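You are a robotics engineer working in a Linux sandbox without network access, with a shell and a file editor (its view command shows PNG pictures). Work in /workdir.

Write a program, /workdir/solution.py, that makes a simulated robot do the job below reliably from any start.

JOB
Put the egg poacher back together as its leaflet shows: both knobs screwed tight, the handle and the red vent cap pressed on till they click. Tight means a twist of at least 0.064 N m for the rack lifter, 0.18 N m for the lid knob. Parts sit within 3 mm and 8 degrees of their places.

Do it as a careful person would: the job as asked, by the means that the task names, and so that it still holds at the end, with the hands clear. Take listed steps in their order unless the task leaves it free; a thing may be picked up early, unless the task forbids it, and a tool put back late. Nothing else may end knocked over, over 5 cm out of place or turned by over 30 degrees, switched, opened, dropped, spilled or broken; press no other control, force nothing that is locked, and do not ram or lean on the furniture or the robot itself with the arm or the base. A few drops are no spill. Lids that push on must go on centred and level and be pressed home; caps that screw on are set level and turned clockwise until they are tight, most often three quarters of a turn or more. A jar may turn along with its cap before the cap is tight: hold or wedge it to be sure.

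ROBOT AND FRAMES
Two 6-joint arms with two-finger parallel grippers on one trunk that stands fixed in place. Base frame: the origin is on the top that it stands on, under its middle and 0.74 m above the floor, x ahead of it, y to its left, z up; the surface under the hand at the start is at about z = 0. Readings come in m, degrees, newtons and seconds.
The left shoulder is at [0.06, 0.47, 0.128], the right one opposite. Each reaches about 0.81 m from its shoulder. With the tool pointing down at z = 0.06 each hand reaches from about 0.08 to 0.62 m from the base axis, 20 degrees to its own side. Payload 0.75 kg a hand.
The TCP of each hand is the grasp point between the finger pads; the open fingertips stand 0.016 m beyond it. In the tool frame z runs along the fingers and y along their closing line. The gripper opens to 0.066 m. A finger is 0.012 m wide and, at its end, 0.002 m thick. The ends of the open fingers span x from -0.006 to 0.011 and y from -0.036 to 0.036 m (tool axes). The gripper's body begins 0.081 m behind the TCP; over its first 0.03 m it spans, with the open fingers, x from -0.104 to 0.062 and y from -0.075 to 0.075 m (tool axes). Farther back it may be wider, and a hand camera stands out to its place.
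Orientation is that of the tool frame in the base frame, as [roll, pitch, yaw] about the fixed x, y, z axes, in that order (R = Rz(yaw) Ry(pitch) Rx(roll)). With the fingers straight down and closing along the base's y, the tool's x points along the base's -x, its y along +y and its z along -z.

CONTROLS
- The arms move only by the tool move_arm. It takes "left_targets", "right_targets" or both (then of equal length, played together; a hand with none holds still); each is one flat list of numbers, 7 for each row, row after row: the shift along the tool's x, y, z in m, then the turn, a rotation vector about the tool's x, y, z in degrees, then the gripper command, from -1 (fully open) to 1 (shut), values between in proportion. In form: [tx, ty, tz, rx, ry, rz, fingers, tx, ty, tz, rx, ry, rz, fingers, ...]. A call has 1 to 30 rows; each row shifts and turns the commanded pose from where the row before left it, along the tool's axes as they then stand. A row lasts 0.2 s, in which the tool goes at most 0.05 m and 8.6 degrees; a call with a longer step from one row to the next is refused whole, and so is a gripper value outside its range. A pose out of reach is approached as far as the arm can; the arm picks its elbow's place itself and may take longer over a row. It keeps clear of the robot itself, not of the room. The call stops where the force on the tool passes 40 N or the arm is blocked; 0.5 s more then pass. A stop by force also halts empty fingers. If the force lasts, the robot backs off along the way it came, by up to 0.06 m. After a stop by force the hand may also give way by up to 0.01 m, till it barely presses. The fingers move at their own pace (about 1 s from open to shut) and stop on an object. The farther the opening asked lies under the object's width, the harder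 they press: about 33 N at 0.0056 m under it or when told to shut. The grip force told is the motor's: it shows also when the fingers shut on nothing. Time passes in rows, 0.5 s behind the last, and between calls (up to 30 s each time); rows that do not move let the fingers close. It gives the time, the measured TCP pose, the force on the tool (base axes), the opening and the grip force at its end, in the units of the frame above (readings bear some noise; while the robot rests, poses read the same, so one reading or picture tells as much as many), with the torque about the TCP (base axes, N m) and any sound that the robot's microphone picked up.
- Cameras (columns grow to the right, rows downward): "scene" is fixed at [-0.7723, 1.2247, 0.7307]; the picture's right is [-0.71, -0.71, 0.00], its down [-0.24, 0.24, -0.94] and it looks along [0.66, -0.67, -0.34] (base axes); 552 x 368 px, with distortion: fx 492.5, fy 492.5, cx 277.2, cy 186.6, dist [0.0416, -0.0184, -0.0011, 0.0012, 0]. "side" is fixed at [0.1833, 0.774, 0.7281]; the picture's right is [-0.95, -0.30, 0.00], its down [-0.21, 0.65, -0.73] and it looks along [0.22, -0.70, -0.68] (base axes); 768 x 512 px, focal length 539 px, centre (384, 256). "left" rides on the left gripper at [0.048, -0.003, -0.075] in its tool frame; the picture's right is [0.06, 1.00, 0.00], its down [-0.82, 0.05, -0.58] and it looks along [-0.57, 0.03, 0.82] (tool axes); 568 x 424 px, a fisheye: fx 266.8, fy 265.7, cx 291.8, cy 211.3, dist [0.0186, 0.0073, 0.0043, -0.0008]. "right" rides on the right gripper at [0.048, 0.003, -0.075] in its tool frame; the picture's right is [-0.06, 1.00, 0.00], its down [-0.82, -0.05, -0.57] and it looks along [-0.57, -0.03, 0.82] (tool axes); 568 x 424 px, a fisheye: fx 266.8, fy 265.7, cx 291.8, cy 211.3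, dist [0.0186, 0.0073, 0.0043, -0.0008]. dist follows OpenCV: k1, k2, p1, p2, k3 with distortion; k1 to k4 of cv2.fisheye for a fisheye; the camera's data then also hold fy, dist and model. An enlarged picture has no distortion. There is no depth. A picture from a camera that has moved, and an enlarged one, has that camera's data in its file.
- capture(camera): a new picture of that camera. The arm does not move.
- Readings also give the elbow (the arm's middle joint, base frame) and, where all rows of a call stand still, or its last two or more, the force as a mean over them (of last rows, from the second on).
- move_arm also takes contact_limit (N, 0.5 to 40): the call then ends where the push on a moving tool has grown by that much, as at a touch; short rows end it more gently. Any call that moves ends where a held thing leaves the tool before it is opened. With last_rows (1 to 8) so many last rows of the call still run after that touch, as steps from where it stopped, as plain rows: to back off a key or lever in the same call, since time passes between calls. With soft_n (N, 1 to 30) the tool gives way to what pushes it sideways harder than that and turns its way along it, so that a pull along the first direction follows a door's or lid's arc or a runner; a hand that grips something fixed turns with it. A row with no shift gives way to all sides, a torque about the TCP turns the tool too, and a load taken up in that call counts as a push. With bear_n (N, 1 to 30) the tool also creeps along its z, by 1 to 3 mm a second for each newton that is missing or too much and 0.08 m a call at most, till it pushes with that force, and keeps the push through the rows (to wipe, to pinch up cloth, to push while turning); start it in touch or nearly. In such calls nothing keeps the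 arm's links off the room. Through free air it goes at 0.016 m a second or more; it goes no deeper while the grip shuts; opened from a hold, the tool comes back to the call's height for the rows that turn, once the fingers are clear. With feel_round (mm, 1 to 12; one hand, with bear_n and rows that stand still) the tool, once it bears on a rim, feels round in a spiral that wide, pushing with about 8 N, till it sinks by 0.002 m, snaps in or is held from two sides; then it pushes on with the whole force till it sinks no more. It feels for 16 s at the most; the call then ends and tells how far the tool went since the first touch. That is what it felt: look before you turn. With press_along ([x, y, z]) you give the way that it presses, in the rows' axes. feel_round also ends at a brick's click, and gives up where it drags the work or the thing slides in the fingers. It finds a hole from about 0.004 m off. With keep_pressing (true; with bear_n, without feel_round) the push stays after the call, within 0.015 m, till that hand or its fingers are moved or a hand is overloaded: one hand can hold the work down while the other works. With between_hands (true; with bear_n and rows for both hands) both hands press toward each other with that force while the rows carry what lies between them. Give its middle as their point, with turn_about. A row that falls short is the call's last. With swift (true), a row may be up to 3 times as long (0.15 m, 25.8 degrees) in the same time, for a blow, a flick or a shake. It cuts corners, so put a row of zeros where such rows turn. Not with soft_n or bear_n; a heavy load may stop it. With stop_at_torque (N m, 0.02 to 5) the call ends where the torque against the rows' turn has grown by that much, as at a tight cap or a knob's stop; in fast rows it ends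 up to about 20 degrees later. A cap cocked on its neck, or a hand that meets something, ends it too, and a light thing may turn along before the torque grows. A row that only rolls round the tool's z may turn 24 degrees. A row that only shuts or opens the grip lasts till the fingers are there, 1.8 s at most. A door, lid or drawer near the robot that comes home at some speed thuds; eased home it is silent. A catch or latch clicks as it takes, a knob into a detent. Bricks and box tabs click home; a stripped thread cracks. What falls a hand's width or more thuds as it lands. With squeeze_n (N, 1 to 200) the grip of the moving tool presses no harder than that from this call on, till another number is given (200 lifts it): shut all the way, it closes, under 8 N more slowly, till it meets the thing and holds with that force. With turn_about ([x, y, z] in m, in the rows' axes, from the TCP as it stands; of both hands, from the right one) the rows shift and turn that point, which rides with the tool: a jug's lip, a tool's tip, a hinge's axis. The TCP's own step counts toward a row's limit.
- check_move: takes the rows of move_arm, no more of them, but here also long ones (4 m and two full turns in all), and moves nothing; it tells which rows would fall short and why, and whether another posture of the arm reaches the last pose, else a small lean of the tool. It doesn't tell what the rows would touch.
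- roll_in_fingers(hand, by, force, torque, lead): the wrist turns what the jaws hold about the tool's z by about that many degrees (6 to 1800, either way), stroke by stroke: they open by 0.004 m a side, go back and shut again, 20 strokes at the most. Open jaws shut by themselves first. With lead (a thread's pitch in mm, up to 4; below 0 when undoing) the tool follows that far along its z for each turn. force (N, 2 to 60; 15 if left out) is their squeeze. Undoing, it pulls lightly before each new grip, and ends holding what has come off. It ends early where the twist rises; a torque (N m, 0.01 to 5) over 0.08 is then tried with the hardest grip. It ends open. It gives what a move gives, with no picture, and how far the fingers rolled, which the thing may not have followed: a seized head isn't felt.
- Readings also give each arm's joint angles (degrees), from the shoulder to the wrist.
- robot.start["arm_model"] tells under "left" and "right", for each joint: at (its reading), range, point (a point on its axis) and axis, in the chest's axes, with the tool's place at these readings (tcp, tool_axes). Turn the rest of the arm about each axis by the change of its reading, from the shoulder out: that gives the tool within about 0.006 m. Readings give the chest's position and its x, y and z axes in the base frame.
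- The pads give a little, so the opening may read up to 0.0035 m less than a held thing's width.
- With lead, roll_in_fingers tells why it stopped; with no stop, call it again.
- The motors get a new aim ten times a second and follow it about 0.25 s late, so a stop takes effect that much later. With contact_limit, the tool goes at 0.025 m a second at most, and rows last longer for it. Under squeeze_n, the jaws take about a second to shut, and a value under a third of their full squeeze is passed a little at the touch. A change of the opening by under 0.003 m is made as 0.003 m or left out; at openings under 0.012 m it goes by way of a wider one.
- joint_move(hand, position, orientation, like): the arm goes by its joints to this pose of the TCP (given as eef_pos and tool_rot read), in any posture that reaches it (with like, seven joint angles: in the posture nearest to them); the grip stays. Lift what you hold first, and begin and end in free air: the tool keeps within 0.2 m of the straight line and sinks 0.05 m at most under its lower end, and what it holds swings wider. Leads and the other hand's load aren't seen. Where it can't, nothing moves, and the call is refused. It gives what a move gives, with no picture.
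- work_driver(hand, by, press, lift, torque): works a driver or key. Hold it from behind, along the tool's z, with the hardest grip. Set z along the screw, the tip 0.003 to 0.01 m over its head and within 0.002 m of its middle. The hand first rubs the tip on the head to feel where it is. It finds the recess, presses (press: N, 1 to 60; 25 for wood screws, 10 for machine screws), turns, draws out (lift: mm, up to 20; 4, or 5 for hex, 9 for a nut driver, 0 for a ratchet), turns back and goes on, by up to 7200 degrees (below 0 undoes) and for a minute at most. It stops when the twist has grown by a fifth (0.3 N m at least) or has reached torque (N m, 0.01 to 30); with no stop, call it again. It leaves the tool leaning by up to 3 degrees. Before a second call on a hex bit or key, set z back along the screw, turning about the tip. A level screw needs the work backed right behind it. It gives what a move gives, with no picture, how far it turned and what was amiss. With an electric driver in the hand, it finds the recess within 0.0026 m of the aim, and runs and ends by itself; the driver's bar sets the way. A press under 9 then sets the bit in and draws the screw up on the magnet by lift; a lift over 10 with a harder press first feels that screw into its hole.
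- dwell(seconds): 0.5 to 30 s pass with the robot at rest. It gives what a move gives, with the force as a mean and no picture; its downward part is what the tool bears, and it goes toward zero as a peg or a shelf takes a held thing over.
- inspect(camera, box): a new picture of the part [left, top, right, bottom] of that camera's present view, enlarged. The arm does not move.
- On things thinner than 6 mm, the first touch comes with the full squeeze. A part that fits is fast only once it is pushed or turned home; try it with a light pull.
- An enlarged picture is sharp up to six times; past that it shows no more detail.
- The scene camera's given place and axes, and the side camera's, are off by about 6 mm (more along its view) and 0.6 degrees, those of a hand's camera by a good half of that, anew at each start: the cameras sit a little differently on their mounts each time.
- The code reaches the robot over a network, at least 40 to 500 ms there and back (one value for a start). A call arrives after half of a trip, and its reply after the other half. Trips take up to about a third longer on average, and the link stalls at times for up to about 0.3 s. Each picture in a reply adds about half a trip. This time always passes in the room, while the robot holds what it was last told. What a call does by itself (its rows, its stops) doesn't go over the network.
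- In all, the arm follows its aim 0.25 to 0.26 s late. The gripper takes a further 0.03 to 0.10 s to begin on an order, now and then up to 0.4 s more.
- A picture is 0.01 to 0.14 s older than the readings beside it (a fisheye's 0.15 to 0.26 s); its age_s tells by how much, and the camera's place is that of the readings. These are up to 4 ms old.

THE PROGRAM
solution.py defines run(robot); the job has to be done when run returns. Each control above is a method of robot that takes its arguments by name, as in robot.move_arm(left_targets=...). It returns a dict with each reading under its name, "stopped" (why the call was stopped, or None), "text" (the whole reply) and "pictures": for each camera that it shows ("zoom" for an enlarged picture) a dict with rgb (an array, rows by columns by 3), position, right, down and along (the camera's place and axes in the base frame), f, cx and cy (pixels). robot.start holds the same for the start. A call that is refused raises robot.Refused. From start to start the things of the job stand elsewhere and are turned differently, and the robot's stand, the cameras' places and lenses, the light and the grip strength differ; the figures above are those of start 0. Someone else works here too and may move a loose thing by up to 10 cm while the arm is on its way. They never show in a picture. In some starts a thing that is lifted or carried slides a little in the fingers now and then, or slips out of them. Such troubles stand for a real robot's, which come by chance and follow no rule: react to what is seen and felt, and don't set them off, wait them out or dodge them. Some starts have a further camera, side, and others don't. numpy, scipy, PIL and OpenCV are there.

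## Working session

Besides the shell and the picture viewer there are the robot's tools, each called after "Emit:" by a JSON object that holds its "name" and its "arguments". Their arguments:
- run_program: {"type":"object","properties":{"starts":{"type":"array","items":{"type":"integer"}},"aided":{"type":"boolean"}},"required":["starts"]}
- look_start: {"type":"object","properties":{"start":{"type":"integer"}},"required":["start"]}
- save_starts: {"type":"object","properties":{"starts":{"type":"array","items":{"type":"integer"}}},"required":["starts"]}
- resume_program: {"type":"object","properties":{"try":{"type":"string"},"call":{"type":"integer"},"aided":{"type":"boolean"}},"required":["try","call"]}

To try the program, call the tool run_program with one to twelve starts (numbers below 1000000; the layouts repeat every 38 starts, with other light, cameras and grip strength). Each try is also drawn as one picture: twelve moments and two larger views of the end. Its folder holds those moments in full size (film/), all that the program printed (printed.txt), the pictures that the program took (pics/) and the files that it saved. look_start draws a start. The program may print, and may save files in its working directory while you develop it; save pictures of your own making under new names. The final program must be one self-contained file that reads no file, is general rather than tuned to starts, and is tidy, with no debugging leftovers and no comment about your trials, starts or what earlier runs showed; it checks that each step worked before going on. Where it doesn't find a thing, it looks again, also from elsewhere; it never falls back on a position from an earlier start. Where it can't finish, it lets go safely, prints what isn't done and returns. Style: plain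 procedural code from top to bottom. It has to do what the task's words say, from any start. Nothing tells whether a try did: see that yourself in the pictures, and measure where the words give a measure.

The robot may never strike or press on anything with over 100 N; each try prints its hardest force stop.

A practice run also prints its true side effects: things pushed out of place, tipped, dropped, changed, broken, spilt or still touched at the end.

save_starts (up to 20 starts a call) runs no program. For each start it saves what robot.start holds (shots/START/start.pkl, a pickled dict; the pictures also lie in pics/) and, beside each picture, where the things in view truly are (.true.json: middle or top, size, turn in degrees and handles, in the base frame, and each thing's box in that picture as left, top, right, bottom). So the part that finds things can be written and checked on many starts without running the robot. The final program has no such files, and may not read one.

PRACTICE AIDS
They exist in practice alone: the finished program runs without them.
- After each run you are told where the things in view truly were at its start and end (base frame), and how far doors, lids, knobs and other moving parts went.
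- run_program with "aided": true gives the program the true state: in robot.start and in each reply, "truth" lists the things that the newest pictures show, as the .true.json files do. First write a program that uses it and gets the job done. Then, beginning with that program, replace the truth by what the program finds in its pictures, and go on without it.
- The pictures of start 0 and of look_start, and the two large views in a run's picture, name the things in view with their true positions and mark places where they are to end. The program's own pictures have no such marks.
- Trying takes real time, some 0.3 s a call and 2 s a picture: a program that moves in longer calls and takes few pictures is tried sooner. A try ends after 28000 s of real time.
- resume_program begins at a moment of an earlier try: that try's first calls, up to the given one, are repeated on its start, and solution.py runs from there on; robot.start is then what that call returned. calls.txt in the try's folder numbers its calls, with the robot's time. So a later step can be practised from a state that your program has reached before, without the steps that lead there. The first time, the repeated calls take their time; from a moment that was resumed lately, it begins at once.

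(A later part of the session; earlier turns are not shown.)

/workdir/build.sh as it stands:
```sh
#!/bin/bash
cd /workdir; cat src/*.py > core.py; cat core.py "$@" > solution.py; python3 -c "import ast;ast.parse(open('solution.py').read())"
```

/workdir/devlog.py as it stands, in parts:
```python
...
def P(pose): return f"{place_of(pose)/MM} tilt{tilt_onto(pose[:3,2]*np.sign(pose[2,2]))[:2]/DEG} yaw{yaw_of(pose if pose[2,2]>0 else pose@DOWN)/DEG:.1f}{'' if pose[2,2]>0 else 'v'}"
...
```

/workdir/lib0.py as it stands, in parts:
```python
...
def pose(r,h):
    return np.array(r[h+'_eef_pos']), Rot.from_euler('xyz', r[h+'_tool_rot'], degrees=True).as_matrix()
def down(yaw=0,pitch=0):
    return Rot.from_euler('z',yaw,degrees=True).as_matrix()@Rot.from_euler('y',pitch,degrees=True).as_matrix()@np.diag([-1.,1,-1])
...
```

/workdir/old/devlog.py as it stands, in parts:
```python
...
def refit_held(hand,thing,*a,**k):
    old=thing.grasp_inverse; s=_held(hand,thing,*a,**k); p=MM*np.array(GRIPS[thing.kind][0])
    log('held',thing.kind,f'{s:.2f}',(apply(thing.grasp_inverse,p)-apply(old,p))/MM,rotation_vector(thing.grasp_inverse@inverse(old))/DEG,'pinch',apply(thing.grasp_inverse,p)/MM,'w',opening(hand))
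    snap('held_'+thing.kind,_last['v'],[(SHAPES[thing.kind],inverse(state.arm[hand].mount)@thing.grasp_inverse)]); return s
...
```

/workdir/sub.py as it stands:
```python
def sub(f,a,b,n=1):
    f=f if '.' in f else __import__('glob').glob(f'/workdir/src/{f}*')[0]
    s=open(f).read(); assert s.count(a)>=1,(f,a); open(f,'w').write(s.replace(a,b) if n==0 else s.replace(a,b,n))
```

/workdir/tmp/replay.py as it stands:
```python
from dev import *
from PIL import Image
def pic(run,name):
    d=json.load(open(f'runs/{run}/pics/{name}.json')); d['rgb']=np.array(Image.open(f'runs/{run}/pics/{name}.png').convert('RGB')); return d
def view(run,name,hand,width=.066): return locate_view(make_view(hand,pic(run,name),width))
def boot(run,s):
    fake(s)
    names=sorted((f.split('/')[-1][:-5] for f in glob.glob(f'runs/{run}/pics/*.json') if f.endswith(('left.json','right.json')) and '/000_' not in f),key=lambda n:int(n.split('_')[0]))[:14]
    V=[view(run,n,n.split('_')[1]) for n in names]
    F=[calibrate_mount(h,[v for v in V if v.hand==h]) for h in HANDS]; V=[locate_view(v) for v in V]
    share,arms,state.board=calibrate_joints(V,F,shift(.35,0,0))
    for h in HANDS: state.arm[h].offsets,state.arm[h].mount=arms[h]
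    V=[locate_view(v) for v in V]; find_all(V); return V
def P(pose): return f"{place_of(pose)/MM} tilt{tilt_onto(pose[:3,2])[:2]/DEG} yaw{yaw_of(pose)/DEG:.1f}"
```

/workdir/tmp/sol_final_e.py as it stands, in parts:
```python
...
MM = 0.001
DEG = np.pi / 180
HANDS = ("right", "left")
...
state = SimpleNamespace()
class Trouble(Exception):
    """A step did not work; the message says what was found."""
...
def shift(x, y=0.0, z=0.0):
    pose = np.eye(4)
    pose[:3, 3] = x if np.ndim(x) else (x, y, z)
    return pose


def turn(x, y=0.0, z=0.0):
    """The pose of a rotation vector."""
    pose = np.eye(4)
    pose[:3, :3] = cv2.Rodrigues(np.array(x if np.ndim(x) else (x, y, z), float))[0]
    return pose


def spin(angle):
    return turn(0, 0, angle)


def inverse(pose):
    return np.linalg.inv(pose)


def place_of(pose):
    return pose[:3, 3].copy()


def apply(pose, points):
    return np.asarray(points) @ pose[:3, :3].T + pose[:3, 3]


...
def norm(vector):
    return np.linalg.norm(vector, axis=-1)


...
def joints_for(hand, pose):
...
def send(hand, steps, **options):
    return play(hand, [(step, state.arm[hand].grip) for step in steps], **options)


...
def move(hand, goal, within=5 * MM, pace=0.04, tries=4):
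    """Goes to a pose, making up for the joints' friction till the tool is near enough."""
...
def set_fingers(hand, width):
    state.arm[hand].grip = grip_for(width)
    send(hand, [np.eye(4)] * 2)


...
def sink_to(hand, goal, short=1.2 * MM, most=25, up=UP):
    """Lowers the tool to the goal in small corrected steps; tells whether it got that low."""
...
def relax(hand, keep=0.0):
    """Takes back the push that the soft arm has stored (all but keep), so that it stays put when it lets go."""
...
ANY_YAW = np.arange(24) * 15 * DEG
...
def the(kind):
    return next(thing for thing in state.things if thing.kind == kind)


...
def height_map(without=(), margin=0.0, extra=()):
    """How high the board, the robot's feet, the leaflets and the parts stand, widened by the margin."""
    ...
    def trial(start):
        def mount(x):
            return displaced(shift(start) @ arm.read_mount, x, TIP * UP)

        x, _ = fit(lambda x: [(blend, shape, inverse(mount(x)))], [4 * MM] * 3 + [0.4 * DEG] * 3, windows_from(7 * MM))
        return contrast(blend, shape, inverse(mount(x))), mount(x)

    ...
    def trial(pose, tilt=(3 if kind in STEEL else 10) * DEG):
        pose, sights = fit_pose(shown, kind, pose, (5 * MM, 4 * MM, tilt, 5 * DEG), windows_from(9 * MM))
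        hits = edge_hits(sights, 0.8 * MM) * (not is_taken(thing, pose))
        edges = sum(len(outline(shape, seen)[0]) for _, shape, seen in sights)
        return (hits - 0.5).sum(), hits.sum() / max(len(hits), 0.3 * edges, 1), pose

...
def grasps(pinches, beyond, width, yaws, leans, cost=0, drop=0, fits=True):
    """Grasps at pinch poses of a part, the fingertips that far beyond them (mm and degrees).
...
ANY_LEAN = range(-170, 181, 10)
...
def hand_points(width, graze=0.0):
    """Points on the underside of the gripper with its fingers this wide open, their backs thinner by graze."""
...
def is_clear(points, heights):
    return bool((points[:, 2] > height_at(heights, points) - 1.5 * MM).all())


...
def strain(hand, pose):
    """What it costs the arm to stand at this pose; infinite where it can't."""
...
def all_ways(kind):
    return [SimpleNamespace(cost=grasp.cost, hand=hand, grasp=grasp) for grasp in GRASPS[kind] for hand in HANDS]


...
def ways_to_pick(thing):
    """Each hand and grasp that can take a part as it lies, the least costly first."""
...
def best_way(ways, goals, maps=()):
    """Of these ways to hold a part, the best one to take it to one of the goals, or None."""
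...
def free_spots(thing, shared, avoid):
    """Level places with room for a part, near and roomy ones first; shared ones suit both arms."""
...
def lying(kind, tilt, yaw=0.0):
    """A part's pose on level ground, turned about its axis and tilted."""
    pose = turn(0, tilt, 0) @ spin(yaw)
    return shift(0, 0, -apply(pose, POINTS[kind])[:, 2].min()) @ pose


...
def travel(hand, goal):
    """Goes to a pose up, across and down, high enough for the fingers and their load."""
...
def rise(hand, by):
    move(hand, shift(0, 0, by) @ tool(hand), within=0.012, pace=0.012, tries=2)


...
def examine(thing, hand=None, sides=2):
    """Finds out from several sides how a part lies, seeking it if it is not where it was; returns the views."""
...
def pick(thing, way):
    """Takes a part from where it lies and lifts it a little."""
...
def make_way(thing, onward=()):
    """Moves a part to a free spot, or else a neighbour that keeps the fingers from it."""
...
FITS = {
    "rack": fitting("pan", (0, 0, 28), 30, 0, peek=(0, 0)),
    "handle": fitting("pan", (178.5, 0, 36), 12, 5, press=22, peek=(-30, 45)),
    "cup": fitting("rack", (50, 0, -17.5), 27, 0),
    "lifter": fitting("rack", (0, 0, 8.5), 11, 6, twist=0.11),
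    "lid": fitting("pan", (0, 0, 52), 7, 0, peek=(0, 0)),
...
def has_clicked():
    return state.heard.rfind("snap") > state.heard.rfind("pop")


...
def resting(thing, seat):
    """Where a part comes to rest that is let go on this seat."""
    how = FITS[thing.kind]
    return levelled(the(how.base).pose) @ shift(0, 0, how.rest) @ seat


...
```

View /workdir/tmp/a.png

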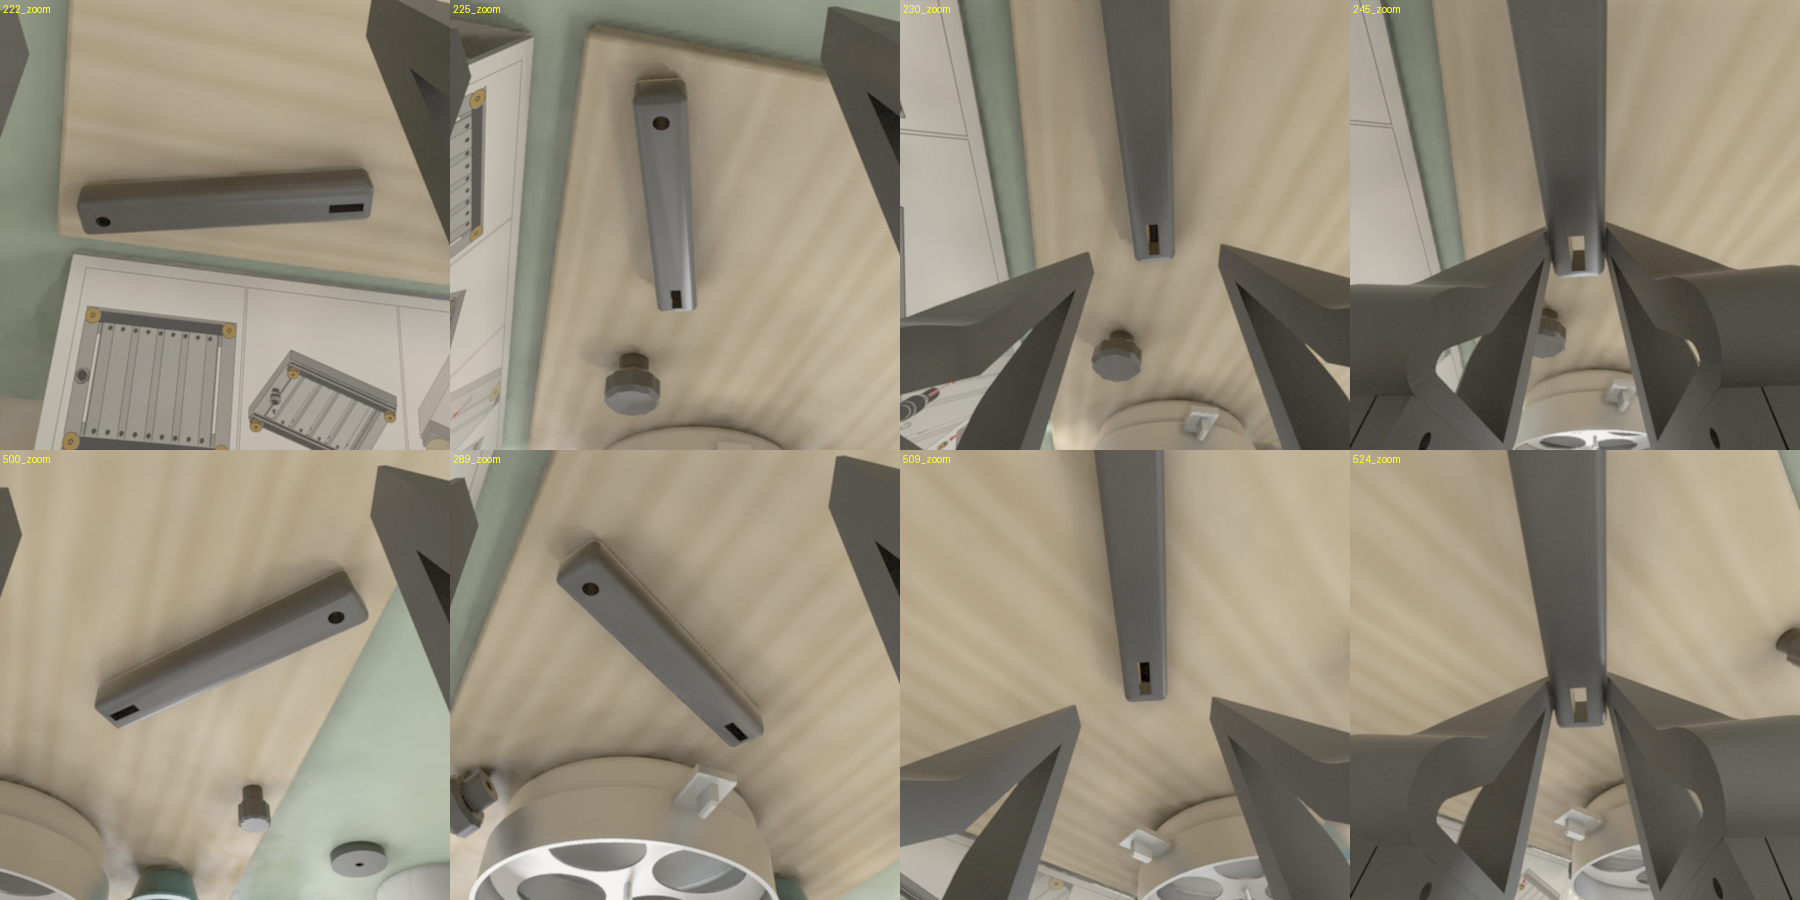

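```bash
cd /workdir; cat > solution.py <<'EOF'
def run(robot):
    for t in robot.start.get("truth", []):
        if "handle" in t["name"] or "knob" in t["name"]:
            print(t)
    r = robot.capture(camera="right")
    for t in r.get("truth", []):
        if "handle" in t["name"] or "knob" in t["name"]:
            print(t)
EOF
```

```text
(no output)
```

Emit:
{"name": "resume_program", "arguments": {"try": "074_start204", "call": 255, "aided": true}}

```text
start 204: the program ran to its end; ended at 354 s after 1 calls; force stops 0; side effects: none; picture: runs/076_start204/film.png
truly, at the start (base frame, m): poacher pan middle [0.405, -0.001, 0.041], turned -90.0 degrees; poacher rack middle [0.275, -0.25, 0.022], turned -90.0 degrees; poaching cup middle [0.156, 0.319, 0.028], turned -65.0 degrees; poaching cup middle [0.235, 0.213, 0.034], turned -125.0 degrees; poaching cup middle [0.122, 0.087, 0.022], turned 65.0 degrees; poaching cup middle [0.235, 0.009, 0.034], turned -100.0 degrees; poacher lid middle [0.425, 0.336, 0.032], turned 179.0 degrees; finger guard middle [0.088, -0.043, 0.004], turned -65.0 degrees; rack lifter middle [0.199, -0.131, 0.024], turned -171.0 degrees; lid knob middle [0.41, -0.182, 0.027], turned 108.0 degrees; vent cap middle [0.282, 0.468, 0.008], turned -31.0 degrees; poacher handle middle [0.47, -0.339, 0.021], turned -74.0 degrees; poacher board middle [0.35, 0.015, 0.006], turned -90.0 degrees; grease filter leaflet middle [0.644, -0.205, 0.133], turned -90.0 degrees; egg poacher leaflet middle [0.644, 0.235, 0.133], turned -90.0 degrees
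truly, at the end (base frame, m): poacher pan middle [0.377, -0.035, 0.041], turned -88.0 degrees; poacher rack middle [0.376, -0.019, 0.05], turned -88.0 degrees; poaching cup middle [0.155, 0.319, 0.028], turned -65.0 degrees; poaching cup middle [0.235, 0.213, 0.034], turned -125.0 degrees; poaching cup middle [0.122, 0.087, 0.022], turned 65.0 degrees; poaching cup middle [0.235, 0.009, 0.034], turned -100.0 degrees; poacher lid middle [0.425, 0.336, 0.032], turned 180.0 degrees; finger guard middle [0.088, -0.043, 0.004], turned -65.0 degrees; rack lifter middle [0.199, -0.131, 0.024], turned -171.0 degrees; lid knob middle [0.494, -0.032, 0.028], turned 125.0 degrees; vent cap middle [0.282, 0.468, 0.008], turned -31.0 degrees; poacher handle middle [0.433, -0.197, 0.021], turned -27.0 degrees; grease filter leaflet middle [0.644, -0.205, 0.133], turned -90.0 degrees; egg poacher leaflet middle [0.644, 0.235, 0.133], turned -90.0 degrees; poacher board middle [0.35, 0.015, 0.006], turned -90.0 degrees
{'name': 'lid knob', 'centre': [0.494, -0.032, 0.028], 'size': [0.038, 0.038, 0.029], 'yaw': 125.0, 'tilt': 61, 'foot_top_z': [-0.001, 0.057]}
{'name': 'poacher handle', 'centre': [0.433, -0.197, 0.021], 'size': [0.149, 0.024, 0.018], 'yaw': -27.0, 'tilt': 180, 'foot_top_z': [0.012, 0.03]}
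{'name': 'lid knob', 'centre': [0.494, -0.032, 0.028], 'size': [0.038, 0.038, 0.029], 'yaw': 125.0, 'tilt': 61, 'foot_top_z': [-0.001, 0.057]}
{'name': 'poacher handle', 'centre': [0.433, -0.197, 0.021], 'size': [0.149, 0.024, 0.018], 'yaw': -27.0, 'tilt': 180, 'foot_top_z': [0.012, 0.03]}
```

```bash
cd /workdir; ./build.sh; cat src/50_plan.py; sed -n 140,227p src/25_shapes.py; sed -n 60,153p src/10_head.py | grep -n "^def \|^[A-Z_]* =" ; sed -n 1,58p src/20_motion.py
```

```text
# ---------------------------------------------------------------- planning a grasp

def grasps(pinches, beyond, width, yaws, leans, cost=0, drop=0, fits=True):
    """Grasps at pinch poses of a part, the fingertips that far beyond them (mm and degrees).

    The part is let go drop above its seat; a grasp that is not fit for seating only moves it.
    """
    on_tool = MM * np.array([3.5, 0, 16 - beyond])
    return [SimpleNamespace(pose=pinch @ tool_at((0, 0, 0), yaw * DEG, lean * DEG) @ shift(-on_tool), on_tool=on_tool,
                            width=width * MM, cost=cost + (lean < 0), drop=drop * MM, fits=fits)
            for pinch in pinches for yaw in yaws for lean in leans]


LEANS = (0, 10, -10, 20, -20, 30)
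ANY_LEAN = range(-170, 181, 10)
CUP_RIM = [spin(side * angle * DEG) @ shift(0.0312, 0, 0.026) @ turn(0, 13 * DEG, 0)
           for angle in range(75, 151, 15) for side in (1, -1)]
GRASPS = {
    "rack": grasps([shift(0, 0, 0.015)], 5, 6, ANY_YAW / DEG, LEANS),
    "lid": grasps([shift(0, 0, 0.032)], 6, 6, ANY_YAW / DEG, LEANS),
    "cup": grasps([shift(0.032, 0, 0.038)], 5, 3, (90, -90), LEANS) + grasps(CUP_RIM, 3.5, 6, (90, -90), LEANS, 5, 4)
    + grasps([shift(0, 0, 0.007)], 6, 49, ANY_YAW / DEG, range(120, 241, 10), 5, fits=False),
    "handle": grasps([shift(-0.057, 0, 0.01)], 6, 24, (180, 0), (0,))
    + grasps([shift(x, 0, 0.01) for x in (-0.03, 0, 0.03)], 6, 24, (180, 0), LEANS, fits=False),
    "lifter": grasps([shift(0, 0, 0.017)], 6, 21, (0,), ANY_LEAN),
    "knob": grasps([shift(0, 0, 0.021)], 6, 37, (0,), ANY_LEAN),
    "guard": grasps([shift(0, 0, 0.0045)], 3.7, 44, (0,), LEANS),
    "cap": grasps([shift(0, 0, 0.008)], 5, 15, (0,), ANY_LEAN),
}


# From roomy to tight: how far the hand keeps from other things, how much wider than the part it opens,
# how far the fingers' slanted backs may nudge a thing aside, and the cost.
CLEARANCES = ((6 * MM, 0.014, 0, 0), (2 * MM, 0.014, 0, 5), (0, 0.008, 0, 15), (0, 0.006, 5 * MM, 40))


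@cache
def hand_points(width, graze=0.0):
    """Points on the underside of the gripper with its fingers this wide open, their backs thinner by graze."""
    points = []
    for back in (0, 6, 12, 20, 30, 45, 60, 80):
        for x in np.linspace(-1.2 - 0.4 * back, 9 + 0.2 * back, 4):
            for y in np.linspace(0, 2 + max(0.47 * back - graze / MM, 0), 3) + width / MM / 2:
                points += [(x, y, 16 - back), (x, -y, 16 - back)]
    points += [(x, y, -81) for x in np.linspace(-104, 62, 12) for y in np.linspace(-75, 75, 11)]
    points += [(x, y, -68) for x in (40, 60, 78) for y in (-25, 0, 25)]
    return MM * np.array(points)


def is_clear(points, heights):
    return bool((points[:, 2] > height_at(heights, points) - 1.5 * MM).all())


def maps_round(thing):
    return [height_map([thing], margin) for margin, *_ in CLEARANCES]


def clearance(at, grasp, maps):
    """What the room round the hand at this pose costs, and how wide the fingers may open there."""
    for heights, (_, slack, graze, cost) in zip(maps, CLEARANCES):
        gap = min(grasp.width + slack, FULL_OPENING)
        if is_clear(apply(at, hand_points(gap, graze)), heights):
            return cost, gap
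    return np.inf, None


def strain(hand, pose):
    """What it costs the arm to stand at this pose; infinite where it can't."""
    span = norm(wrist_from_shoulder(hand, pose))
    if span > 0.601 or is_at_wall(hand, pose) or not -0.52 < pose[1, 3] < 0.62:
        return np.inf
    q = joints_for(hand, pose) - state.arm[hand].offsets
    if q[1] < -45 * DEG or abs(q[5]) > 165 * DEG or not 12 * DEG < q[4] < 122 * DEG:
        return np.inf
    from_mast = norm(apply(pose, [0, 0, -WRIST_TO_TCP])[:2])
    return ((max(0, span - 0.565) / 0.015) ** 2 + (max(0, 0.25 - span) / 0.03) ** 2
            + (q[5] / (110 * DEG)) ** 2 + (max(0, 0.105 - from_mast) / 0.005) ** 2)


def off_mast(pose):
    """The pose moved out from the robot's mast till the gripper can turn freely."""
    body = apply(pose, [0, 0, -0.1]) * LEVEL
    return shift(body * max(0.165 / norm(body) - 1, 0)) @ pose


def stand(hand, grasp, poses, maps):
    """The least cost of holding a part at one of these poses, and that pose."""
    best = (np.inf, None)
    for pose in poses:
        at = pose @ grasp.pose
        tilt = tilt_of(at @ DOWN)
        if tilt > 45 * DEG:
            continue
        cost = (tilt / (20 * DEG)) ** 2 + max(strain(hand, at), strain(hand, off_mast(shift(0, 0, 0.04) @ at)))
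        if maps and cost < best[0]:
            cost += clearance(at, grasp, maps)[0] + 30 * is_shunned(at)
        if cost < best[0]:
            best = (cost, pose)
    return best


def twins(kind, pose):
    """The poses in which a part looks the same."""
    return [pose @ spin(yaw) for yaw in (ANY_YAW if kind in ROUND else ANY_YAW[::6] if kind == "rack" else [0])]


def all_ways(kind):
    return [SimpleNamespace(cost=grasp.cost, hand=hand, grasp=grasp) for grasp in GRASPS[kind] for hand in HANDS]


def is_shunned(pose):
    """Whether the fingers have failed to get to about this pose."""
    misses = [inverse(pose) @ other for other in state.shunned]
    return any(norm(place_of(miss)) < 0.015 and norm(rotation_vector(miss)) < 20 * DEG for miss in misses)


def ways_to_pick(thing):
    """Each hand and grasp that can take a part as it lies, the least costly first."""
    maps = maps_round(thing)
    poses = twins(thing.kind, thing.pose) if thing.kind in ROUND else [thing.pose]
    ways = []
    for way in all_ways(thing.kind):
        cost, way.start = stand(way.hand, way.grasp, poses, maps)
        if way.start is not None:
            way.cost, way.gap = way.cost + cost, clearance(way.start @ way.grasp.pose, way.grasp, maps)[1]
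            ways.append(way)
    return sorted(ways, key=lambda way: way.cost)


def best_way(ways, goals, maps=()):
    """Of these ways to hold a part, the best one to take it to one of the goals, or None."""
    best = None
    for way in ways:
        if best and way.cost >= best.cost:
            break
        cost, goal = stand(way.hand, way.grasp, goals, maps)
        if goal is not None and (not best or way.cost + 2 * cost < best.cost):
            best = SimpleNamespace(**{**vars(way), "cost": way.cost + 2 * cost, "goal": goal})
    return best


def ways_to_seat(kind, goals):
    """The best few hands and grasps that can hold such a part at one of the goals."""
    ways = [best_way([way], goals) for way in all_ways(kind) if way.grasp.fits]
    return sorted(filter(None, ways), key=lambda way: way.cost)[:8]


def free_spots(thing, shared, avoid):
    """Level places with room for a part, near and roomy ones first; shared ones suit both arms."""
    heights = height_map([thing], extra=state.reserved)
    radius = RADIUS[thing.kind]
    room = distance_from(heights > BOARD_TOP + 1 * MM)
    level = distance_from(cv2.morphologyEx((heights > 1 * MM).astype(np.uint8), cv2.MORPH_GRADIENT, disc(1)))
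    spots = np.array([(x, y, 0) for x in np.arange(0.11, 0.5, 0.015) for y in np.arange(-0.42, 0.42, 0.015)])
    spots[:, 2] = height_at(heights, spots)
    spots = spots[(height_at(room, spots) > radius + 6 * MM) & (height_at(level, spots) > min(radius + 8 * MM, 0.07))]
    if avoid:
        spots = spots[norm(spots - middle_of(avoid)) > RADIUS[avoid.kind] + radius + 0.06]
    reach = np.array([norm((spots - shoulder)[:, :2]) for shoulder in SHOULDER.values()])
    cost = (norm(spots - place_of(thing.pose)) / 0.1
            + (np.maximum(radius + 0.045 - height_at(room, spots), 0) / 0.015) ** 2
            + np.maximum((reach.max(0) if shared else reach.min(0)) - 0.52, 0) / 0.015
            + np.maximum(0.25 - reach.min(0), 0) / 0.02 + np.maximum(0.17 - norm(spots), 0) / 0.02)
    return spots[np.argsort(cost)]


def lying(kind, tilt, yaw=0.0):
    """A part's pose on level ground, turned about its axis and tilted."""
    pose = turn(0, tilt, 0) @ spin(yaw)
    return shift(0, 0, -apply(pose, POINTS[kind])[:, 2].min()) @ pose


def way_aside(thing, ways, onward=(), avoid=None):
    """A way to set a part down on a free spot, as near to upright as it can be turned, or None.

    Standing upright there, it has to suit one of the onward ways; lying, it has to suit being stood up.
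    """
    kind, maps, now = thing.kind, maps_round(thing)[:2], tilt_of(thing.pose)
    spots = free_spots(thing, bool(onward), avoid)
    righting = [way for way in all_ways(kind) if kind in ROUND and tilt_of(way.grasp.pose @ DOWN) < 55 * DEG]
    tilts = [tilt for tilt in DEG * np.array([15, 75, 90, 105, 125]) if tilt < now - 30 * DEG]
    for tilt in [0, *tilts] + [now] * bool(righting and now > 45 * DEG):
        then = onward if tilt == 0 else righting if tilt > 45 * DEG else ()
        settled = np.array(twins(kind, lying(kind, min(tilt, 80 * DEG)))[::12])
        for pose in [lying(kind, tilt, yaw) for yaw in (ANY_YAW[::2] if tilt else [0])]:
            usable = [way for way in ways if tilt_of(pose @ way.grasp.pose @ DOWN) < 45 * DEG
                      and (tilt == 0 or abs((pose @ way.grasp.pose)[2, 1]) < 0.3)]
            for spot in spots[:120:3] if usable else []:
                places = [shift(spot) @ spin(yaw) for yaw in ANY_YAW]
                goals = [place @ pose for place in places if not then or best_way(then, place @ settled, maps)]
                if way := best_way(usable[:20], goals, maps):
                    return way
    return None


def is_covered(thing):
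    """Whether a part is under the lid."""
    return thing.base is not None and thing.base.kind == "rack" and the("lid").base is not None


def middle_of(thing):
    return apply(thing.pose, MIDDLE[thing.kind])


def distance_between(thing, other):
    """About how wide the gap between two parts is."""
    return norm(middle_of(thing) - middle_of(other)) - RADIUS[thing.kind] - RADIUS[other.kind]


def carry(thing, change):
    thing.pose = change @ thing.pose
    for other in fitted_to(thing):
        carry(other, change)


def set_pose(thing, pose):
    """Notes where a part is now; what is fitted to it goes along, and a part in or on the pan shifts the pan."""
    if thing.base and thing.kind != "handle":
        carry(the("pan"), shift((place_of(pose) - place_of(thing.pose)) * LEVEL))
    carry(thing, pose @ inverse(thing.pose))


def cells_of(points):
    return (np.asarray(points)[..., :2] - CORNER) / CELL


def height_map(without=(), margin=0.0, extra=()):
    """How high the board, the robot's feet, the leaflets and the parts stand, widened by the margin."""
    heights = np.zeros((650, 450), np.float32)
    solids = [apply(thing.pose, solid) for thing in [*state.things, *extra]
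              if not among(thing, [*without, state.load]) for solid in BULK[thing.kind]]
    solids += [round_solid((42, 100)), round_solid((20, 900)), apply(state.board, BOARD.solids[0])]
    solids += [round_solid((95, 60), at=place[:2] / MM) for place in SHOULDER.values()]
    solids += [apply(state.board, box_solid((x, 500), (-500, 500), (2 * (x - 185),))) for x in range(200, 320, 10)]
    for solid in sorted(solids, key=lambda solid: solid[:, 2].max()):
        border = cv2.convexHull(np.round(cells_of(solid)).astype(np.int32))
        cv2.fillConvexPoly(heights, border, float(solid[:, 2].max()))
    return cv2.dilate(heights, disc(margin / CELL))


def disc(radius):
    size = 2 * round(radius) + 1
    return cv2.getStructuringElement(cv2.MORPH_ELLIPSE, (size, size))


def height_at(heights, points):
    u, v = np.moveaxis(np.round(cells_of(points)).astype(int), -1, 0)
    return heights[np.clip(v, 0, heights.shape[0] - 1), np.clip(u, 0, heights.shape[1] - 1)]


def distance_from(cells):
    """A map of how far it is to the nearest of these cells."""
    return CELL * cv2.distanceTransform((cells == 0).astype(np.uint8), cv2.DIST_L2, 5)


def fallen(thing, pose):
    """How a part lies that has fallen flat from this pose onto whatever is under it."""
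    length, width = POINTS[thing.kind][:, :2].max(0)
    spots = np.mgrid[-length:length:CELL, -width:width:CELL, 0:1].reshape(3, -1).T
    spots = spots[np.hypot(np.maximum(abs(spots[:, 0]) - length + width, 0), spots[:, 1]) < width - 3 * MM]
    spots = apply(spin(yaw_of(pose)), spots)
    slopes = np.mgrid[-0.5:0.51:0.05, -0.5:0.51:0.05, 0:1].reshape(3, -1).T
    lifts = (height_at(height_map([thing]), place_of(pose) + spots) - slopes @ spots.T).max(1)
    normal = UP - slopes[lifts.argmin()]
    slant = turn(tilt_onto(normal / norm(normal)))
    return shift(place_of(pose) * LEVEL + lifts.min() * UP) @ slant @ spin(yaw_of(pose))


def unsunk(kind, pose):
    """A part's pose, raised as far as it reaches into the table or the board."""
    lowest = apply(pose, POINTS[kind])[:, 2].min()
    ground = BOARD_TOP * (lowest > 0.6 * BOARD_TOP)
    return shift(0, 0, max(ground - lowest, 0)) @ pose


def in_sight(heights, eye, points):
    """Which points nothing hides from this eye."""
    way = (eye - points) / norm(eye - points)[:, None]
    steps = MM * np.r_[4:40:3, 40:120:5][:, None]
    ray = points[:, None] + steps * way[:, None]
    return (ray[..., 2] > height_at(heights, ray) - 1.5 * MM).all(1)


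4:def wrap(angle, period=2 * np.pi):
8:def bearing(vector):
12:def heading(angle):
16:def norm(vector):
20:def first(items):
24:def tilt_onto(axis):
32:def tilt_of(pose):
36:def yaw_of(pose):
40:def levelled(pose):
44:UP = np.array([0.0, 0.0, 1.0])
45:LEVEL = 1 - UP
46:DOWN = turn(0, np.pi, 0)
49:def tool_at(place, yaw, lean=0.0):
54:def forward(hand, q):
60:def wrist_from_shoulder(hand, pose):
64:def joints_for(hand, pose):
75:def with_offsets(hand, pose, offsets):
81:def read_pose(reply, hand):
87:def tool(hand):
91:def opening(hand):
# ---------------------------------------------------------------- moving

def ask(control, **arguments):
    try:
        return getattr(state.robot, control)(**arguments)
    except state.robot.Refused as refusal:
        raise Trouble(f"a call was refused ({refusal})") from None


def note(reply):
    """Takes in new readings; they show whether the part in the fingers is still there."""
    state.reply = reply
    state.heard += str(reply.get("heard") or "")
    lost, hand = state.load, state.working
    told = "left the tool" in (reply["stopped"] or "")
    if lost and (told or opening(hand) < max(state.grasp.width - 8 * MM, 1 * MM)):
        lost.pose, state.load = fallen(lost, tool(hand) @ state.in_hand), None
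        raise Trouble(f"the {lost.kind} slipped out of the fingers")


def play(hand, rows, **options):
    """Plays rows of a pose step (tool axes) and a gripper command; tells whether all of them ran."""
    rows = [[*step[:3, 3], *rotation_vector(step) / DEG, grip] for step, grip in rows]
    for start in range(0, len(rows), 30):
        flat = [float(value) for row in rows[start:start + 30] for value in row]
        note(ask("move_arm", **{hand + "_targets": flat}, **options))
        if state.reply["stopped"]:
            return False
    return True


def send(hand, steps, **options):
    return play(hand, [(step, state.arm[hand].grip) for step in steps], **options)


def polar(hand, pose):
    """A pose as bearing, distance and height from the shoulder, lean and wrist roll."""
    out = place_of(pose) - SHOULDER[hand]
    local = spin(-bearing(out)) @ pose @ DOWN
    return np.array([bearing(out), norm(out[:2]), out[2], *tilt_onto(local[:3, 2])[:2], yaw_of(local)])


def from_polar(hand, p):
    return (shift(SHOULDER[hand]) @ spin(p[0]) @ shift(p[1], 0, p[2])
            @ turn(p[3], p[4], 0) @ spin(p[5]) @ DOWN)


def is_at_wall(hand, pose):
    """Whether the right elbow comes near the wall beside it."""
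    q = joints_for(hand, pose)
    return hand == "right" and UPPER_ARM * np.sin(q[1]) * np.sin(q[0]) < -0.025


def off_wall(hand, pose):
    """The pose moved out from the shoulder till the elbow is clear of the wall."""
    while is_at_wall(hand, pose):
        pose = shift(5 * MM * heading(bearing(wrist_from_shoulder(hand, pose)))) @ pose
    return pose
```

```bash
cd /workdir; ls -d runs/0{44,45,61,62,64,65,67,70,73,74}_* | wc -l; cat runs/0{44,45,61,62,64,65,67,70,73,74}_*/printed.txt | grep -v "put together" | grep "^fitting\|^tight\|^squar\|^bring\|^keep\|^look" | sed 's/^[^:]*: //' | sort | uniq -c | sort -rn | head -30; grep -l "handle slipped" runs/0{44,45,61,62,64,65,67,70,73,74}_*/printed.txt; sed -n 108,112p src/10_head.py; cat tmp/drops.py; sed -n 1,200p devlog.py | grep -n "^def " 
```

```text
116
     20 the rack is no longer where it was
     10 the cup is no longer where it was
      5 the rack slipped out of the fingers
      5 the guard can't be taken as it lies
      5 the cup can't be taken as it lies
      4 the lid is no longer where it was
      3 the pan is no longer where it was
      3 the handle slipped out of the fingers
      3 the handle did not click
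      3 the fingers did not close on the cup
      2 the lid slipped out of the fingers
      2 the handle is no longer where it was
      2 the fingers did not close on the handle
      2 the cup slipped out of the fingers
      2 the cup does not lie in the fingers as it should
      2 the cap is no longer where it was
      1 the lifter is no longer where it was
      1 the handle does not go down onto its seat
      1 the guard is no longer where it was
      1 the guard does not lie in the fingers as it should
      1 the fingers did not get round the lifter
      1 the fingers did not get round the handle
      1 the fingers did not close on the rack
      1 the fingers did not close on the guard
runs/064_start140/printed.txt
runs/065_start153/printed.txt
runs/074_start204/printed.txt
def tool_at(place, yaw, lean=0.0):
    """Fingers down, the camera looking toward yaw; lean swings the fingertips that way."""
    return shift(place) @ spin(yaw) @ turn(0, -lean, 0) @ DOWN



# development only: open the fingers once on the way, for the kinds in DROP
DROP=dict(rack=1,handle=1,cup=4,lifter=1,lid=1,cap=1,guard=1,knob=1)
_rng=None; _dropped=[]
@wrap_fn('offer')
def _(g,hand,base,seat):
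    global _rng
    thing=state.load
    if _rng is None: _rng=np.random.default_rng(int(abs(state.robot.start['left_eef_pos'][0])*1e5))
    if DROP.get(thing.kind) and not among(thing,_dropped):
        _dropped.append(thing); DROP[thing.kind]-=1
        a=tool(hand); b=shift(0,0,FITS[thing.kind].entry+0.03)@levelled(base.pose)@seat@inverse(state.in_hand)
        t=min(_rng.uniform(0,1.35),1); p=polar(hand,a)+t*(polar(hand,b)-polar(hand,a)); p[2]=max(p[2],a[2,3]-SHOULDER[hand][2]+0.05)
        travel(hand,from_polar(hand,p)); log('DROP',thing.kind,f't={t:.2f}',P(tool(hand)@state.in_hand))
        state.load=None; set_fingers(hand,state.grasp.width+0.008); state.load=thing; set_fingers(hand,0)
    g(hand,base,seat)
@wrap_fn('persist')
def _(g,what,*a):
    try: g(what,*a)
    except Trouble as t:
        log('GAVE UP',t)
        if a[0] is fit_part:
            th=a[1]; th.base=the(FITS[th.kind].base); th.pose=th.base.pose@a[2][0]
            if th.kind in('rack','lid','lifter','knob'): raise
        else: raise
FAR=0.6
7:def log(*a):
9:def P(pose): return f"{place_of(pose)/MM} tilt{tilt_onto(pose[:3,2]*np.sign(pose[2,2]))[:2]/DEG} yaw{yaw_of(pose if pose[2,2]>0 else pose@DOWN)/DEG:.1f}{'' if pose[2,2]>0 else 'v'}"
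10:def H(hand):
12:def slim(v):
15:def overlay(view,items):
22:def snap(name,view,thing=None):
25:def frozen(): return pickle.loads(pickle.dumps({k:v for k,v in vars(state).items() if k not in('robot','reply','arm')}))
26:def keep(name,thing,views,before,**more):
29:def wrap_fn(name):
33:def vs_truth(thing):
38:def _(g,thing,views,**k):
42:def _(g,thing,views):
48:def _(g,*a): r=g(*a); _last['dbg']=r[1]; return r
50:def _(g,views,kind,pose): r=g(views,kind,pose); _last['sh']=('' if r else ' COLOUR'); return r
52:def _(g,*a): s=g(*a); _last['yaw']=round(float(s[0]),2); return s
54:def _(g,views):
58:def _(g,*a):
61:def _(g,kind,views,without=None):
68:def _(g,*a): _last['v']=g(*a); return _last['v']
70:def _(g,*a): r=g(*a); _last['share']=r[1]; return r
72:def _(g,hand):
79:def _(g,thing,way):
82:def _(g,hand,goal,**k):
85:def _(g,hand,*a,**k):
90:def _(g,thing,*a):
93:def _(g):
99:def _(g,goal): log('DRAG',(place_of(goal)-place_of(the('pan').pose))/MM); g(goal)
101:def _(g,thing,*a): log('MAKE WAY',thing.kind,len(a)); g(thing,*a)
113:def checkpoint(name):
117:def restore(robot,f):
122:def run(robot):
137:def restore_kept(robot,cp,f,grips={}):
141:def _(g,thing,seat,turned):
146:def _(g): r=g(); log('TURNED',len(r)); return r
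```

```bash
cd /workdir; ./py - <<'EOF'
from sub import sub
sub('40','''    state.working, state.heard = None, ""
''','''    state.working, state.heard, state.handle_inverted = None, "", False
''')
sub('45','''        flips = (0, np.pi) if kind in ("lifter", "knob", "cap", "cup") else (0,)
        about = shift(0, 0, 0.0263) if kind == "cup" else shift(middle)
        return [trial(pose @ about @ turn(0, flip, 0) @ inverse(about)) for flip in flips]
''','''        flips = [turn(0, np.pi, 0)] if kind in ("lifter", "knob", "cap", "cup") else []
        flips += [turn(np.copysign(np.pi / 2, -pose[2, 1]), 0, 0)] if kind == "handle" else []
        about = shift(0, 0, 0.0263) if kind == "cup" else shift(middle)
        return [trial(pose)] + [trial(pose @ about @ flip @ inverse(about)) for flip in flips]
''')
sub('50','''    "lifter": grasps([shift(0, 0, 0.017)], 6, 21, (0,), ANY_LEAN),
''','''    "handle's end": grasps([spin(yaw) @ HANDLE_END for yaw in (0, np.pi)], 6, 24, (0,), (37,)),
    "handle's edge": grasps([spin(yaw) @ HANDLE_EDGE for yaw in (0, np.pi)], 4, 17.6, (0, 180), (0,)),
    "lifter": grasps([shift(0, 0, 0.017)], 6, 21, (0,), ANY_LEAN),
''')
sub('50','''GRASPS = {
''','''HANDLE_END = shift(-0.06, 0, 0.011)
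HANDLE_EDGE = shift(0, 0.007, 0.0088) @ turn(-np.pi / 2, 0, 0)
GRASPS = {
''')
sub('50','''def all_ways(kind):
    return [SimpleNamespace(cost=grasp.cost, hand=hand, grasp=grasp) for grasp in GRASPS[kind] for hand in HANDS]
''','''def all_ways(hold):
    return [SimpleNamespace(cost=grasp.cost, hand=hand, grasp=grasp) for grasp in GRASPS[hold] for hand in HANDS]
''')
sub('50','''def ways_to_pick(thing):
''','''def ways_to_pick(thing, hold=None):
''')
sub('50','''    for way in all_ways(thing.kind):
        cost, way.start''','''    for way in all_ways(hold or thing.kind):
        cost, way.start''')
sub('50','''                if way := best_way(usable[:20], goals, maps):
                    return way
    return None
''','''                if way := best_way(usable[:20], goals, maps):
                    return way
    return None


def tipping():
    """Where the tool, holding the handle by its edge, lets it go so that it tips onto its face."""
    return [shift(0, 0, 3 * MM) @ spin(-np.pi / 2) @ lying("handle", 43 * DEG, np.pi / 2)
            @ GRASPS["handle's edge"][0].pose]


def turning():
    """The tool's way when it lays the handle down end over end.

    The far end stays on the ground, and the handle swivels between the fingers.
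    """
    poses = []
    for share in np.linspace(0, 1, 15):
        angle = 105 + 72 * share
        grasp, = grasps([HANDLE_END], 6, 24, (0,), (angle - 68 + 45 * share ** 2,))
        poses.append(shift(-0.07 * (1 + np.cos(angle * DEG)), 0, 0) @ lying("handle", angle * DEG) @ grasp.pose)
    return poses


def room_for(hand, thing, poses):
    """The best free spot, with its turn, at which the hand can go through these poses."""
    heights, points = height_map([thing], 6 * MM), hand_points(0.04)

    def cost(place):
        clear = all(is_clear(apply(place @ pose, points), heights) for pose in poses[::2])
        return max(strain(hand, place @ pose) for pose in poses[::2]) if clear else np.inf

    places = [shift(spot) @ spin(yaw) for spot in free_spots(thing, True, None)[:120:4] for yaw in ANY_YAW]
    best = min(places, key=cost, default=None)
    if best is None or cost(best) == np.inf:
        raise Trouble(f"there is no room to turn the {thing.kind} over")
    return best
''')
sub('60','''    rise(hand, 0.03)
    refit_held(hand)


def let_go''','''    if thing.kind == "handle" and norm(place_of(thing.pose) - place_of(resting(thing, FITS["handle"].seat))) < 0.02:
        # Drooping on the pan's tongue, it would bind there.
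        move(hand, thing.pose @ shift(-0.06) @ turn(0, -4 * DEG, 0) @ shift(0.06) @ inverse(centred), tries=1)
    rise(hand, 0.03)
    refit_held(hand)


def let_go''')
sub('60','''def free_the_hand():
''','''def roll_over(thing):
    """Tips the handle flat if it lies on its side, else turns it upside down."""
    hold, poses = ("handle's edge", tipping()) if is_on_edge(thing) else ("handle's end", turning())
    ways = ways_to_pick(thing, hold)
    if not ways:
        make_way(thing, all_ways(hold))
        return
    hand = ways[0].hand
    place = room_for(hand, thing, poses)
    pick(thing, ways[0])
    travel(hand, shift(0, 0, 0.02) @ place @ poses[0])
    sink_to(hand, place @ poses[0])
    state.handle_inverted = False
    send(hand, [inverse(here) @ there for here, there in zip(poses, poses[1:])])
    sink_to(hand, place @ poses[-1], short=3 * MM)
    relax(hand)
    state.load, thing.pose = None, place
    set_fingers(hand, state.grasp.width + 0.014)
    send(hand, [shift(0, 0, -0.01)] * 3)
    rise(hand, 0.03)
    examine(the("pan"), hand)


def free_the_hand():
''')
sub('25','''def middle_of(thing):
''','''def is_on_edge(thing):
    return abs(thing.pose[2, 1]) > 0.75


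def middle_of(thing):
''')
sub('70','''    if not has_clicked():
        raise Trouble(f"the {thing.kind} did not click")
''','''    if not has_clicked():
        # The handle looks the same either way up, but clicks only one way.
        state.handle_inverted = thing.kind == "handle"
        raise Trouble(f"the {thing.kind} did not click")
''')
sub('70','''    examine(thing)
    if not how.press and any(''','''    examine(thing)
    if thing.kind == "handle" and (state.handle_inverted or is_on_edge(thing)):
        roll_over(thing)
        return False
    if not how.press and any(''')
EOF
./build.sh; awk 'length>120' solution.py; sed -n 1,40p devlog.py | cut -c1-220; sed -n 104,136p devlog.py | cut -c1-200
cat > tmp/r204.py <<'EOF'
sys_=__import__('sys'); sys_.path.insert(0,'/workdir/tmp')
from replay import *
V=boot('074_start204',204)
h=the('handle'); state.things=[t for t in state.things if t.kind!='rack']
for name,poses in (('tip',tipping()),('turn',turning())):
    for p in poses[::2]: print(name,place_of(p)/MM,p[:3,2],'low',apply(p,hand_points(.04))[:,2].min().round(4))
    t=time.time(); pl=room_for('right',h,poses); print(P(pl),time.time()-t,[round(strain('right',pl@p),1) for p in poses[::2]],joints_for('right',pl@poses[0])/DEG,joints_for('right',pl@poses[-1])/DEG)
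print([(w.hand,round(w.cost,1)) for w in ways_to_pick(h,"handle's end")])
h.pose=shift(.3,-.25,.012)@lying('handle',np.pi/2,np.pi/2); print(is_on_edge(h),[(w.hand,round(w.cost,1)) for w in ways_to_pick(h,"handle's edge")])
h.pose=h.pose@spin(np.pi); print(is_on_edge(h),[(w.hand,round(w.cost,1)) for w in ways_to_pick(h,"handle's edge")])
EOF
./py tmp/r204.py
```

```text
# ---- development only
import pickle, time, sys, os, traceback
np.set_printoptions(suppress=True,linewidth=220,precision=1)
_log=open('log.txt','w')
def log(*a):
    print(f"[{state.reply['time']:.0f}]",*a,file=_log); _log.flush()
def P(pose): return f"{place_of(pose)/MM} tilt{tilt_onto(pose[:3,2]*np.sign(pose[2,2]))[:2]/DEG} yaw{yaw_of(pose if pose[2,2]>0 else pose@DOWN)/DEG:.1f}{'' if pose[2,2]>0 else 'v'}"
def H(hand):
    r=state.reply; return f"{P(tool(hand))} F{r[hand+'_wrist_force']} T{r[hand+'_torque']} w{r[hand+'_width']} {r.get('stopped') or ''}"
def slim(v):
    d=dict(vars(v)); [d.pop(k,0) for k in ('image','free','heights')]; d['rgb']=cv2.imencode('.png',v.rgb)[1]; return d
_n=[0]
def overlay(view,items):
    im=view.rgb.copy()
    for c in cv2.findContours(view.free.astype(np.uint8),cv2.RETR_LIST,cv2.CHAIN_APPROX_NONE)[0]: cv2.polylines(im,[c],True,(0,120,255),1)
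    for shape,T in items:
        uv=to_pixels(view,apply(T,outline(shape,T)[0]))
        for u,v in uv[is_free(view,uv)]: cv2.circle(im,(int(u*16),int(v*16)),10,(255,0,255),-1,cv2.LINE_AA,4)
    return im
def snap(name,view,thing=None):
    items=[(s,inverse(view.camera)@o.pose) for s,o in layers_of(thing)] if thing else []
    _n[0]+=1; cv2.imwrite(f'{_n[0]:03d}_{name}.jpg',overlay(view,items)[...,::-1]); return _n[0]
def frozen(): return pickle.loads(pickle.dumps({k:v for k,v in vars(state).items() if k not in('robot','reply','arm')}))
def keep(name,thing,views,before,**more):
    pickle.dump(dict(state=before,index=next((i for i,t in enumerate(state.things) if t is thing),None),views=[slim(v) for v in views],arm={h:(a.offsets,a.mount,a.read_mount,a.cast) for h,a in state.arm.items()},truth=_l
_last={}
def wrap_fn(name):
    def deco(f):
        g=globals()[name]; globals()[name]=lambda *a,**k: f(g,*a,**k)
    return deco
def vs_truth(thing):
    m=apply(thing.pose,[0,0,POINTS[thing.kind][:,2].max()/2]); T=[t for t in _last.get('truth') or [] if t['name'].split()[-1]==thing.kind]
    if not T: return ''
    t=min(T,key=lambda t:norm(np.array(t['centre'])-m)); return f"true{((np.array(t['centre'])-m)/MM).round().astype(int)} t{t['tilt']}"
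@wrap_fn('refit')
def _(g,thing,views,**k):
    old=thing.pose; b=frozen(); s=g(thing,views,**k); n=snap('fit_'+thing.kind,views[0],thing); keep('fit_'+thing.kind,thing,views,b,k=k)
    log(f'#{n} refit',thing.kind,f'{s:.2f}',(place_of(thing.pose)-place_of(old))/MM,'->',P(thing.pose)); return s
    def __getattr__(s,k):
        def f(**a):
            out=getattr(s.r,k)(**a); s.n+=1
            if k in('capture','inspect'): _last['truth']=out.get('truth')
            else:
                extra=[l for l in out.get('text','').split('\n') if l and not l.startswith(('left_','right_','chest','time','stops so far','right joints','left joints'))]
                if extra: print('   call',s.n,{x:y for x,y in a.items() if 'targets' not in x and x!='press_along'},'|',' / '.join(extra).replace('; the commanded pose is now the measured one',''),fil
            return out
        return f
def checkpoint(name):
    state.reply=state.robot.move_arm(right_targets=[0,0,0,0,0,0,state.arm['right'].grip])
    d={k:v for k,v in vars(state).items() if k not in('robot','reply')}; d['n']=state.robot.n
    pickle.dump(d,open(f'cp_{name}.pkl','wb')); log('CHECKPOINT',name,'call',state.robot.n)
def restore(robot,f):
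    d=pickle.load(open('/workdir/runs/'+f,'rb')); state.robot=Counted(robot,d.pop('n')); vars(state).update(d); state.reply=robot.start
_run=run
_begin=begin
RESUME=LAST=None
def run(robot):
    global begin
    steps=list(STEPS)
    def wrapped(k,f):
        def step():
            t=time.time(); log('=== STEP',k,steps[k][0]); f(); checkpoint(k+1); log(f'    real {time.time()-t:.0f}s')
        return step
    STEPS[:]=[(n,wrapped(k,f)) for k,(n,f) in enumerate(steps)]
    if LAST: STEPS[:]=STEPS[:LAST]
    if RESUME:
        STEPS[:]=STEPS[RESUME[1]:RESUME[2]]; begin=lambda r: restore(r,f'{RESUME[0]}/cp_{RESUME[1]}.pkl'); 
    else: begin=lambda r: _begin(Counted(r))
    try: _run(robot)
    except Exception: print(traceback.format_exc(),file=_log); _log.flush(); raise

tip [ 3.5   7.89 28.77] [ 0.   -0.73 -0.68] low 0.0018
[ 440. -315.   12.] tilt[0. 0.] yaw75.0 0.10677981376647949 [np.float64(0.1)] [ 40.5   22.49 118.64 -80.07  37.73  32.3 ] [ 40.5   22.49 118.64 -80.07  37.73  32.3 ]
turn [-15.15   0.   131.05] [-0.93  0.   -0.37] low 0.065
turn [  6.05   0.   123.74] [-0.92  0.   -0.39] low 0.0595
turn [ 25.1    0.   112.82] [-0.9   0.   -0.43] low 0.0542
turn [41.35  0.   98.67] [-0.86  0.   -0.5 ] low 0.0497
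turn [54.19  0.   82.05] [-0.8  0.  -0.6] low 0.0471
turn [63.1   0.   63.16] [-0.71  0.   -0.71] low 0.0468
turn [67.64  0.   42.63] [-0.57  0.   -0.82] low 0.0288
turn [67.53  0.   21.26] [-0.39  0.   -0.92] low 0.0061
[ 290. -345.   12.] tilt[0. 0.] yaw0.0 0.6037068367004395 [np.float64(0.0), np.float64(0.0), np.float64(0.0), np.float64(0.0), np.float64(0.0), np.float64(0.0), np.float64(0.0), np.float64(0.0)] [ 17.35  33.49  89.92  19.07 122.17  17.1 ] [18.41 29.96 95.91  7.3  76.17 15.28]
[('right', np.float64(4.7))]
True [('right', np.float64(0.2)), ('right', np.float64(1.4))]
True [('right', np.float64(0.2)), ('right', np.float64(1.4))]
```

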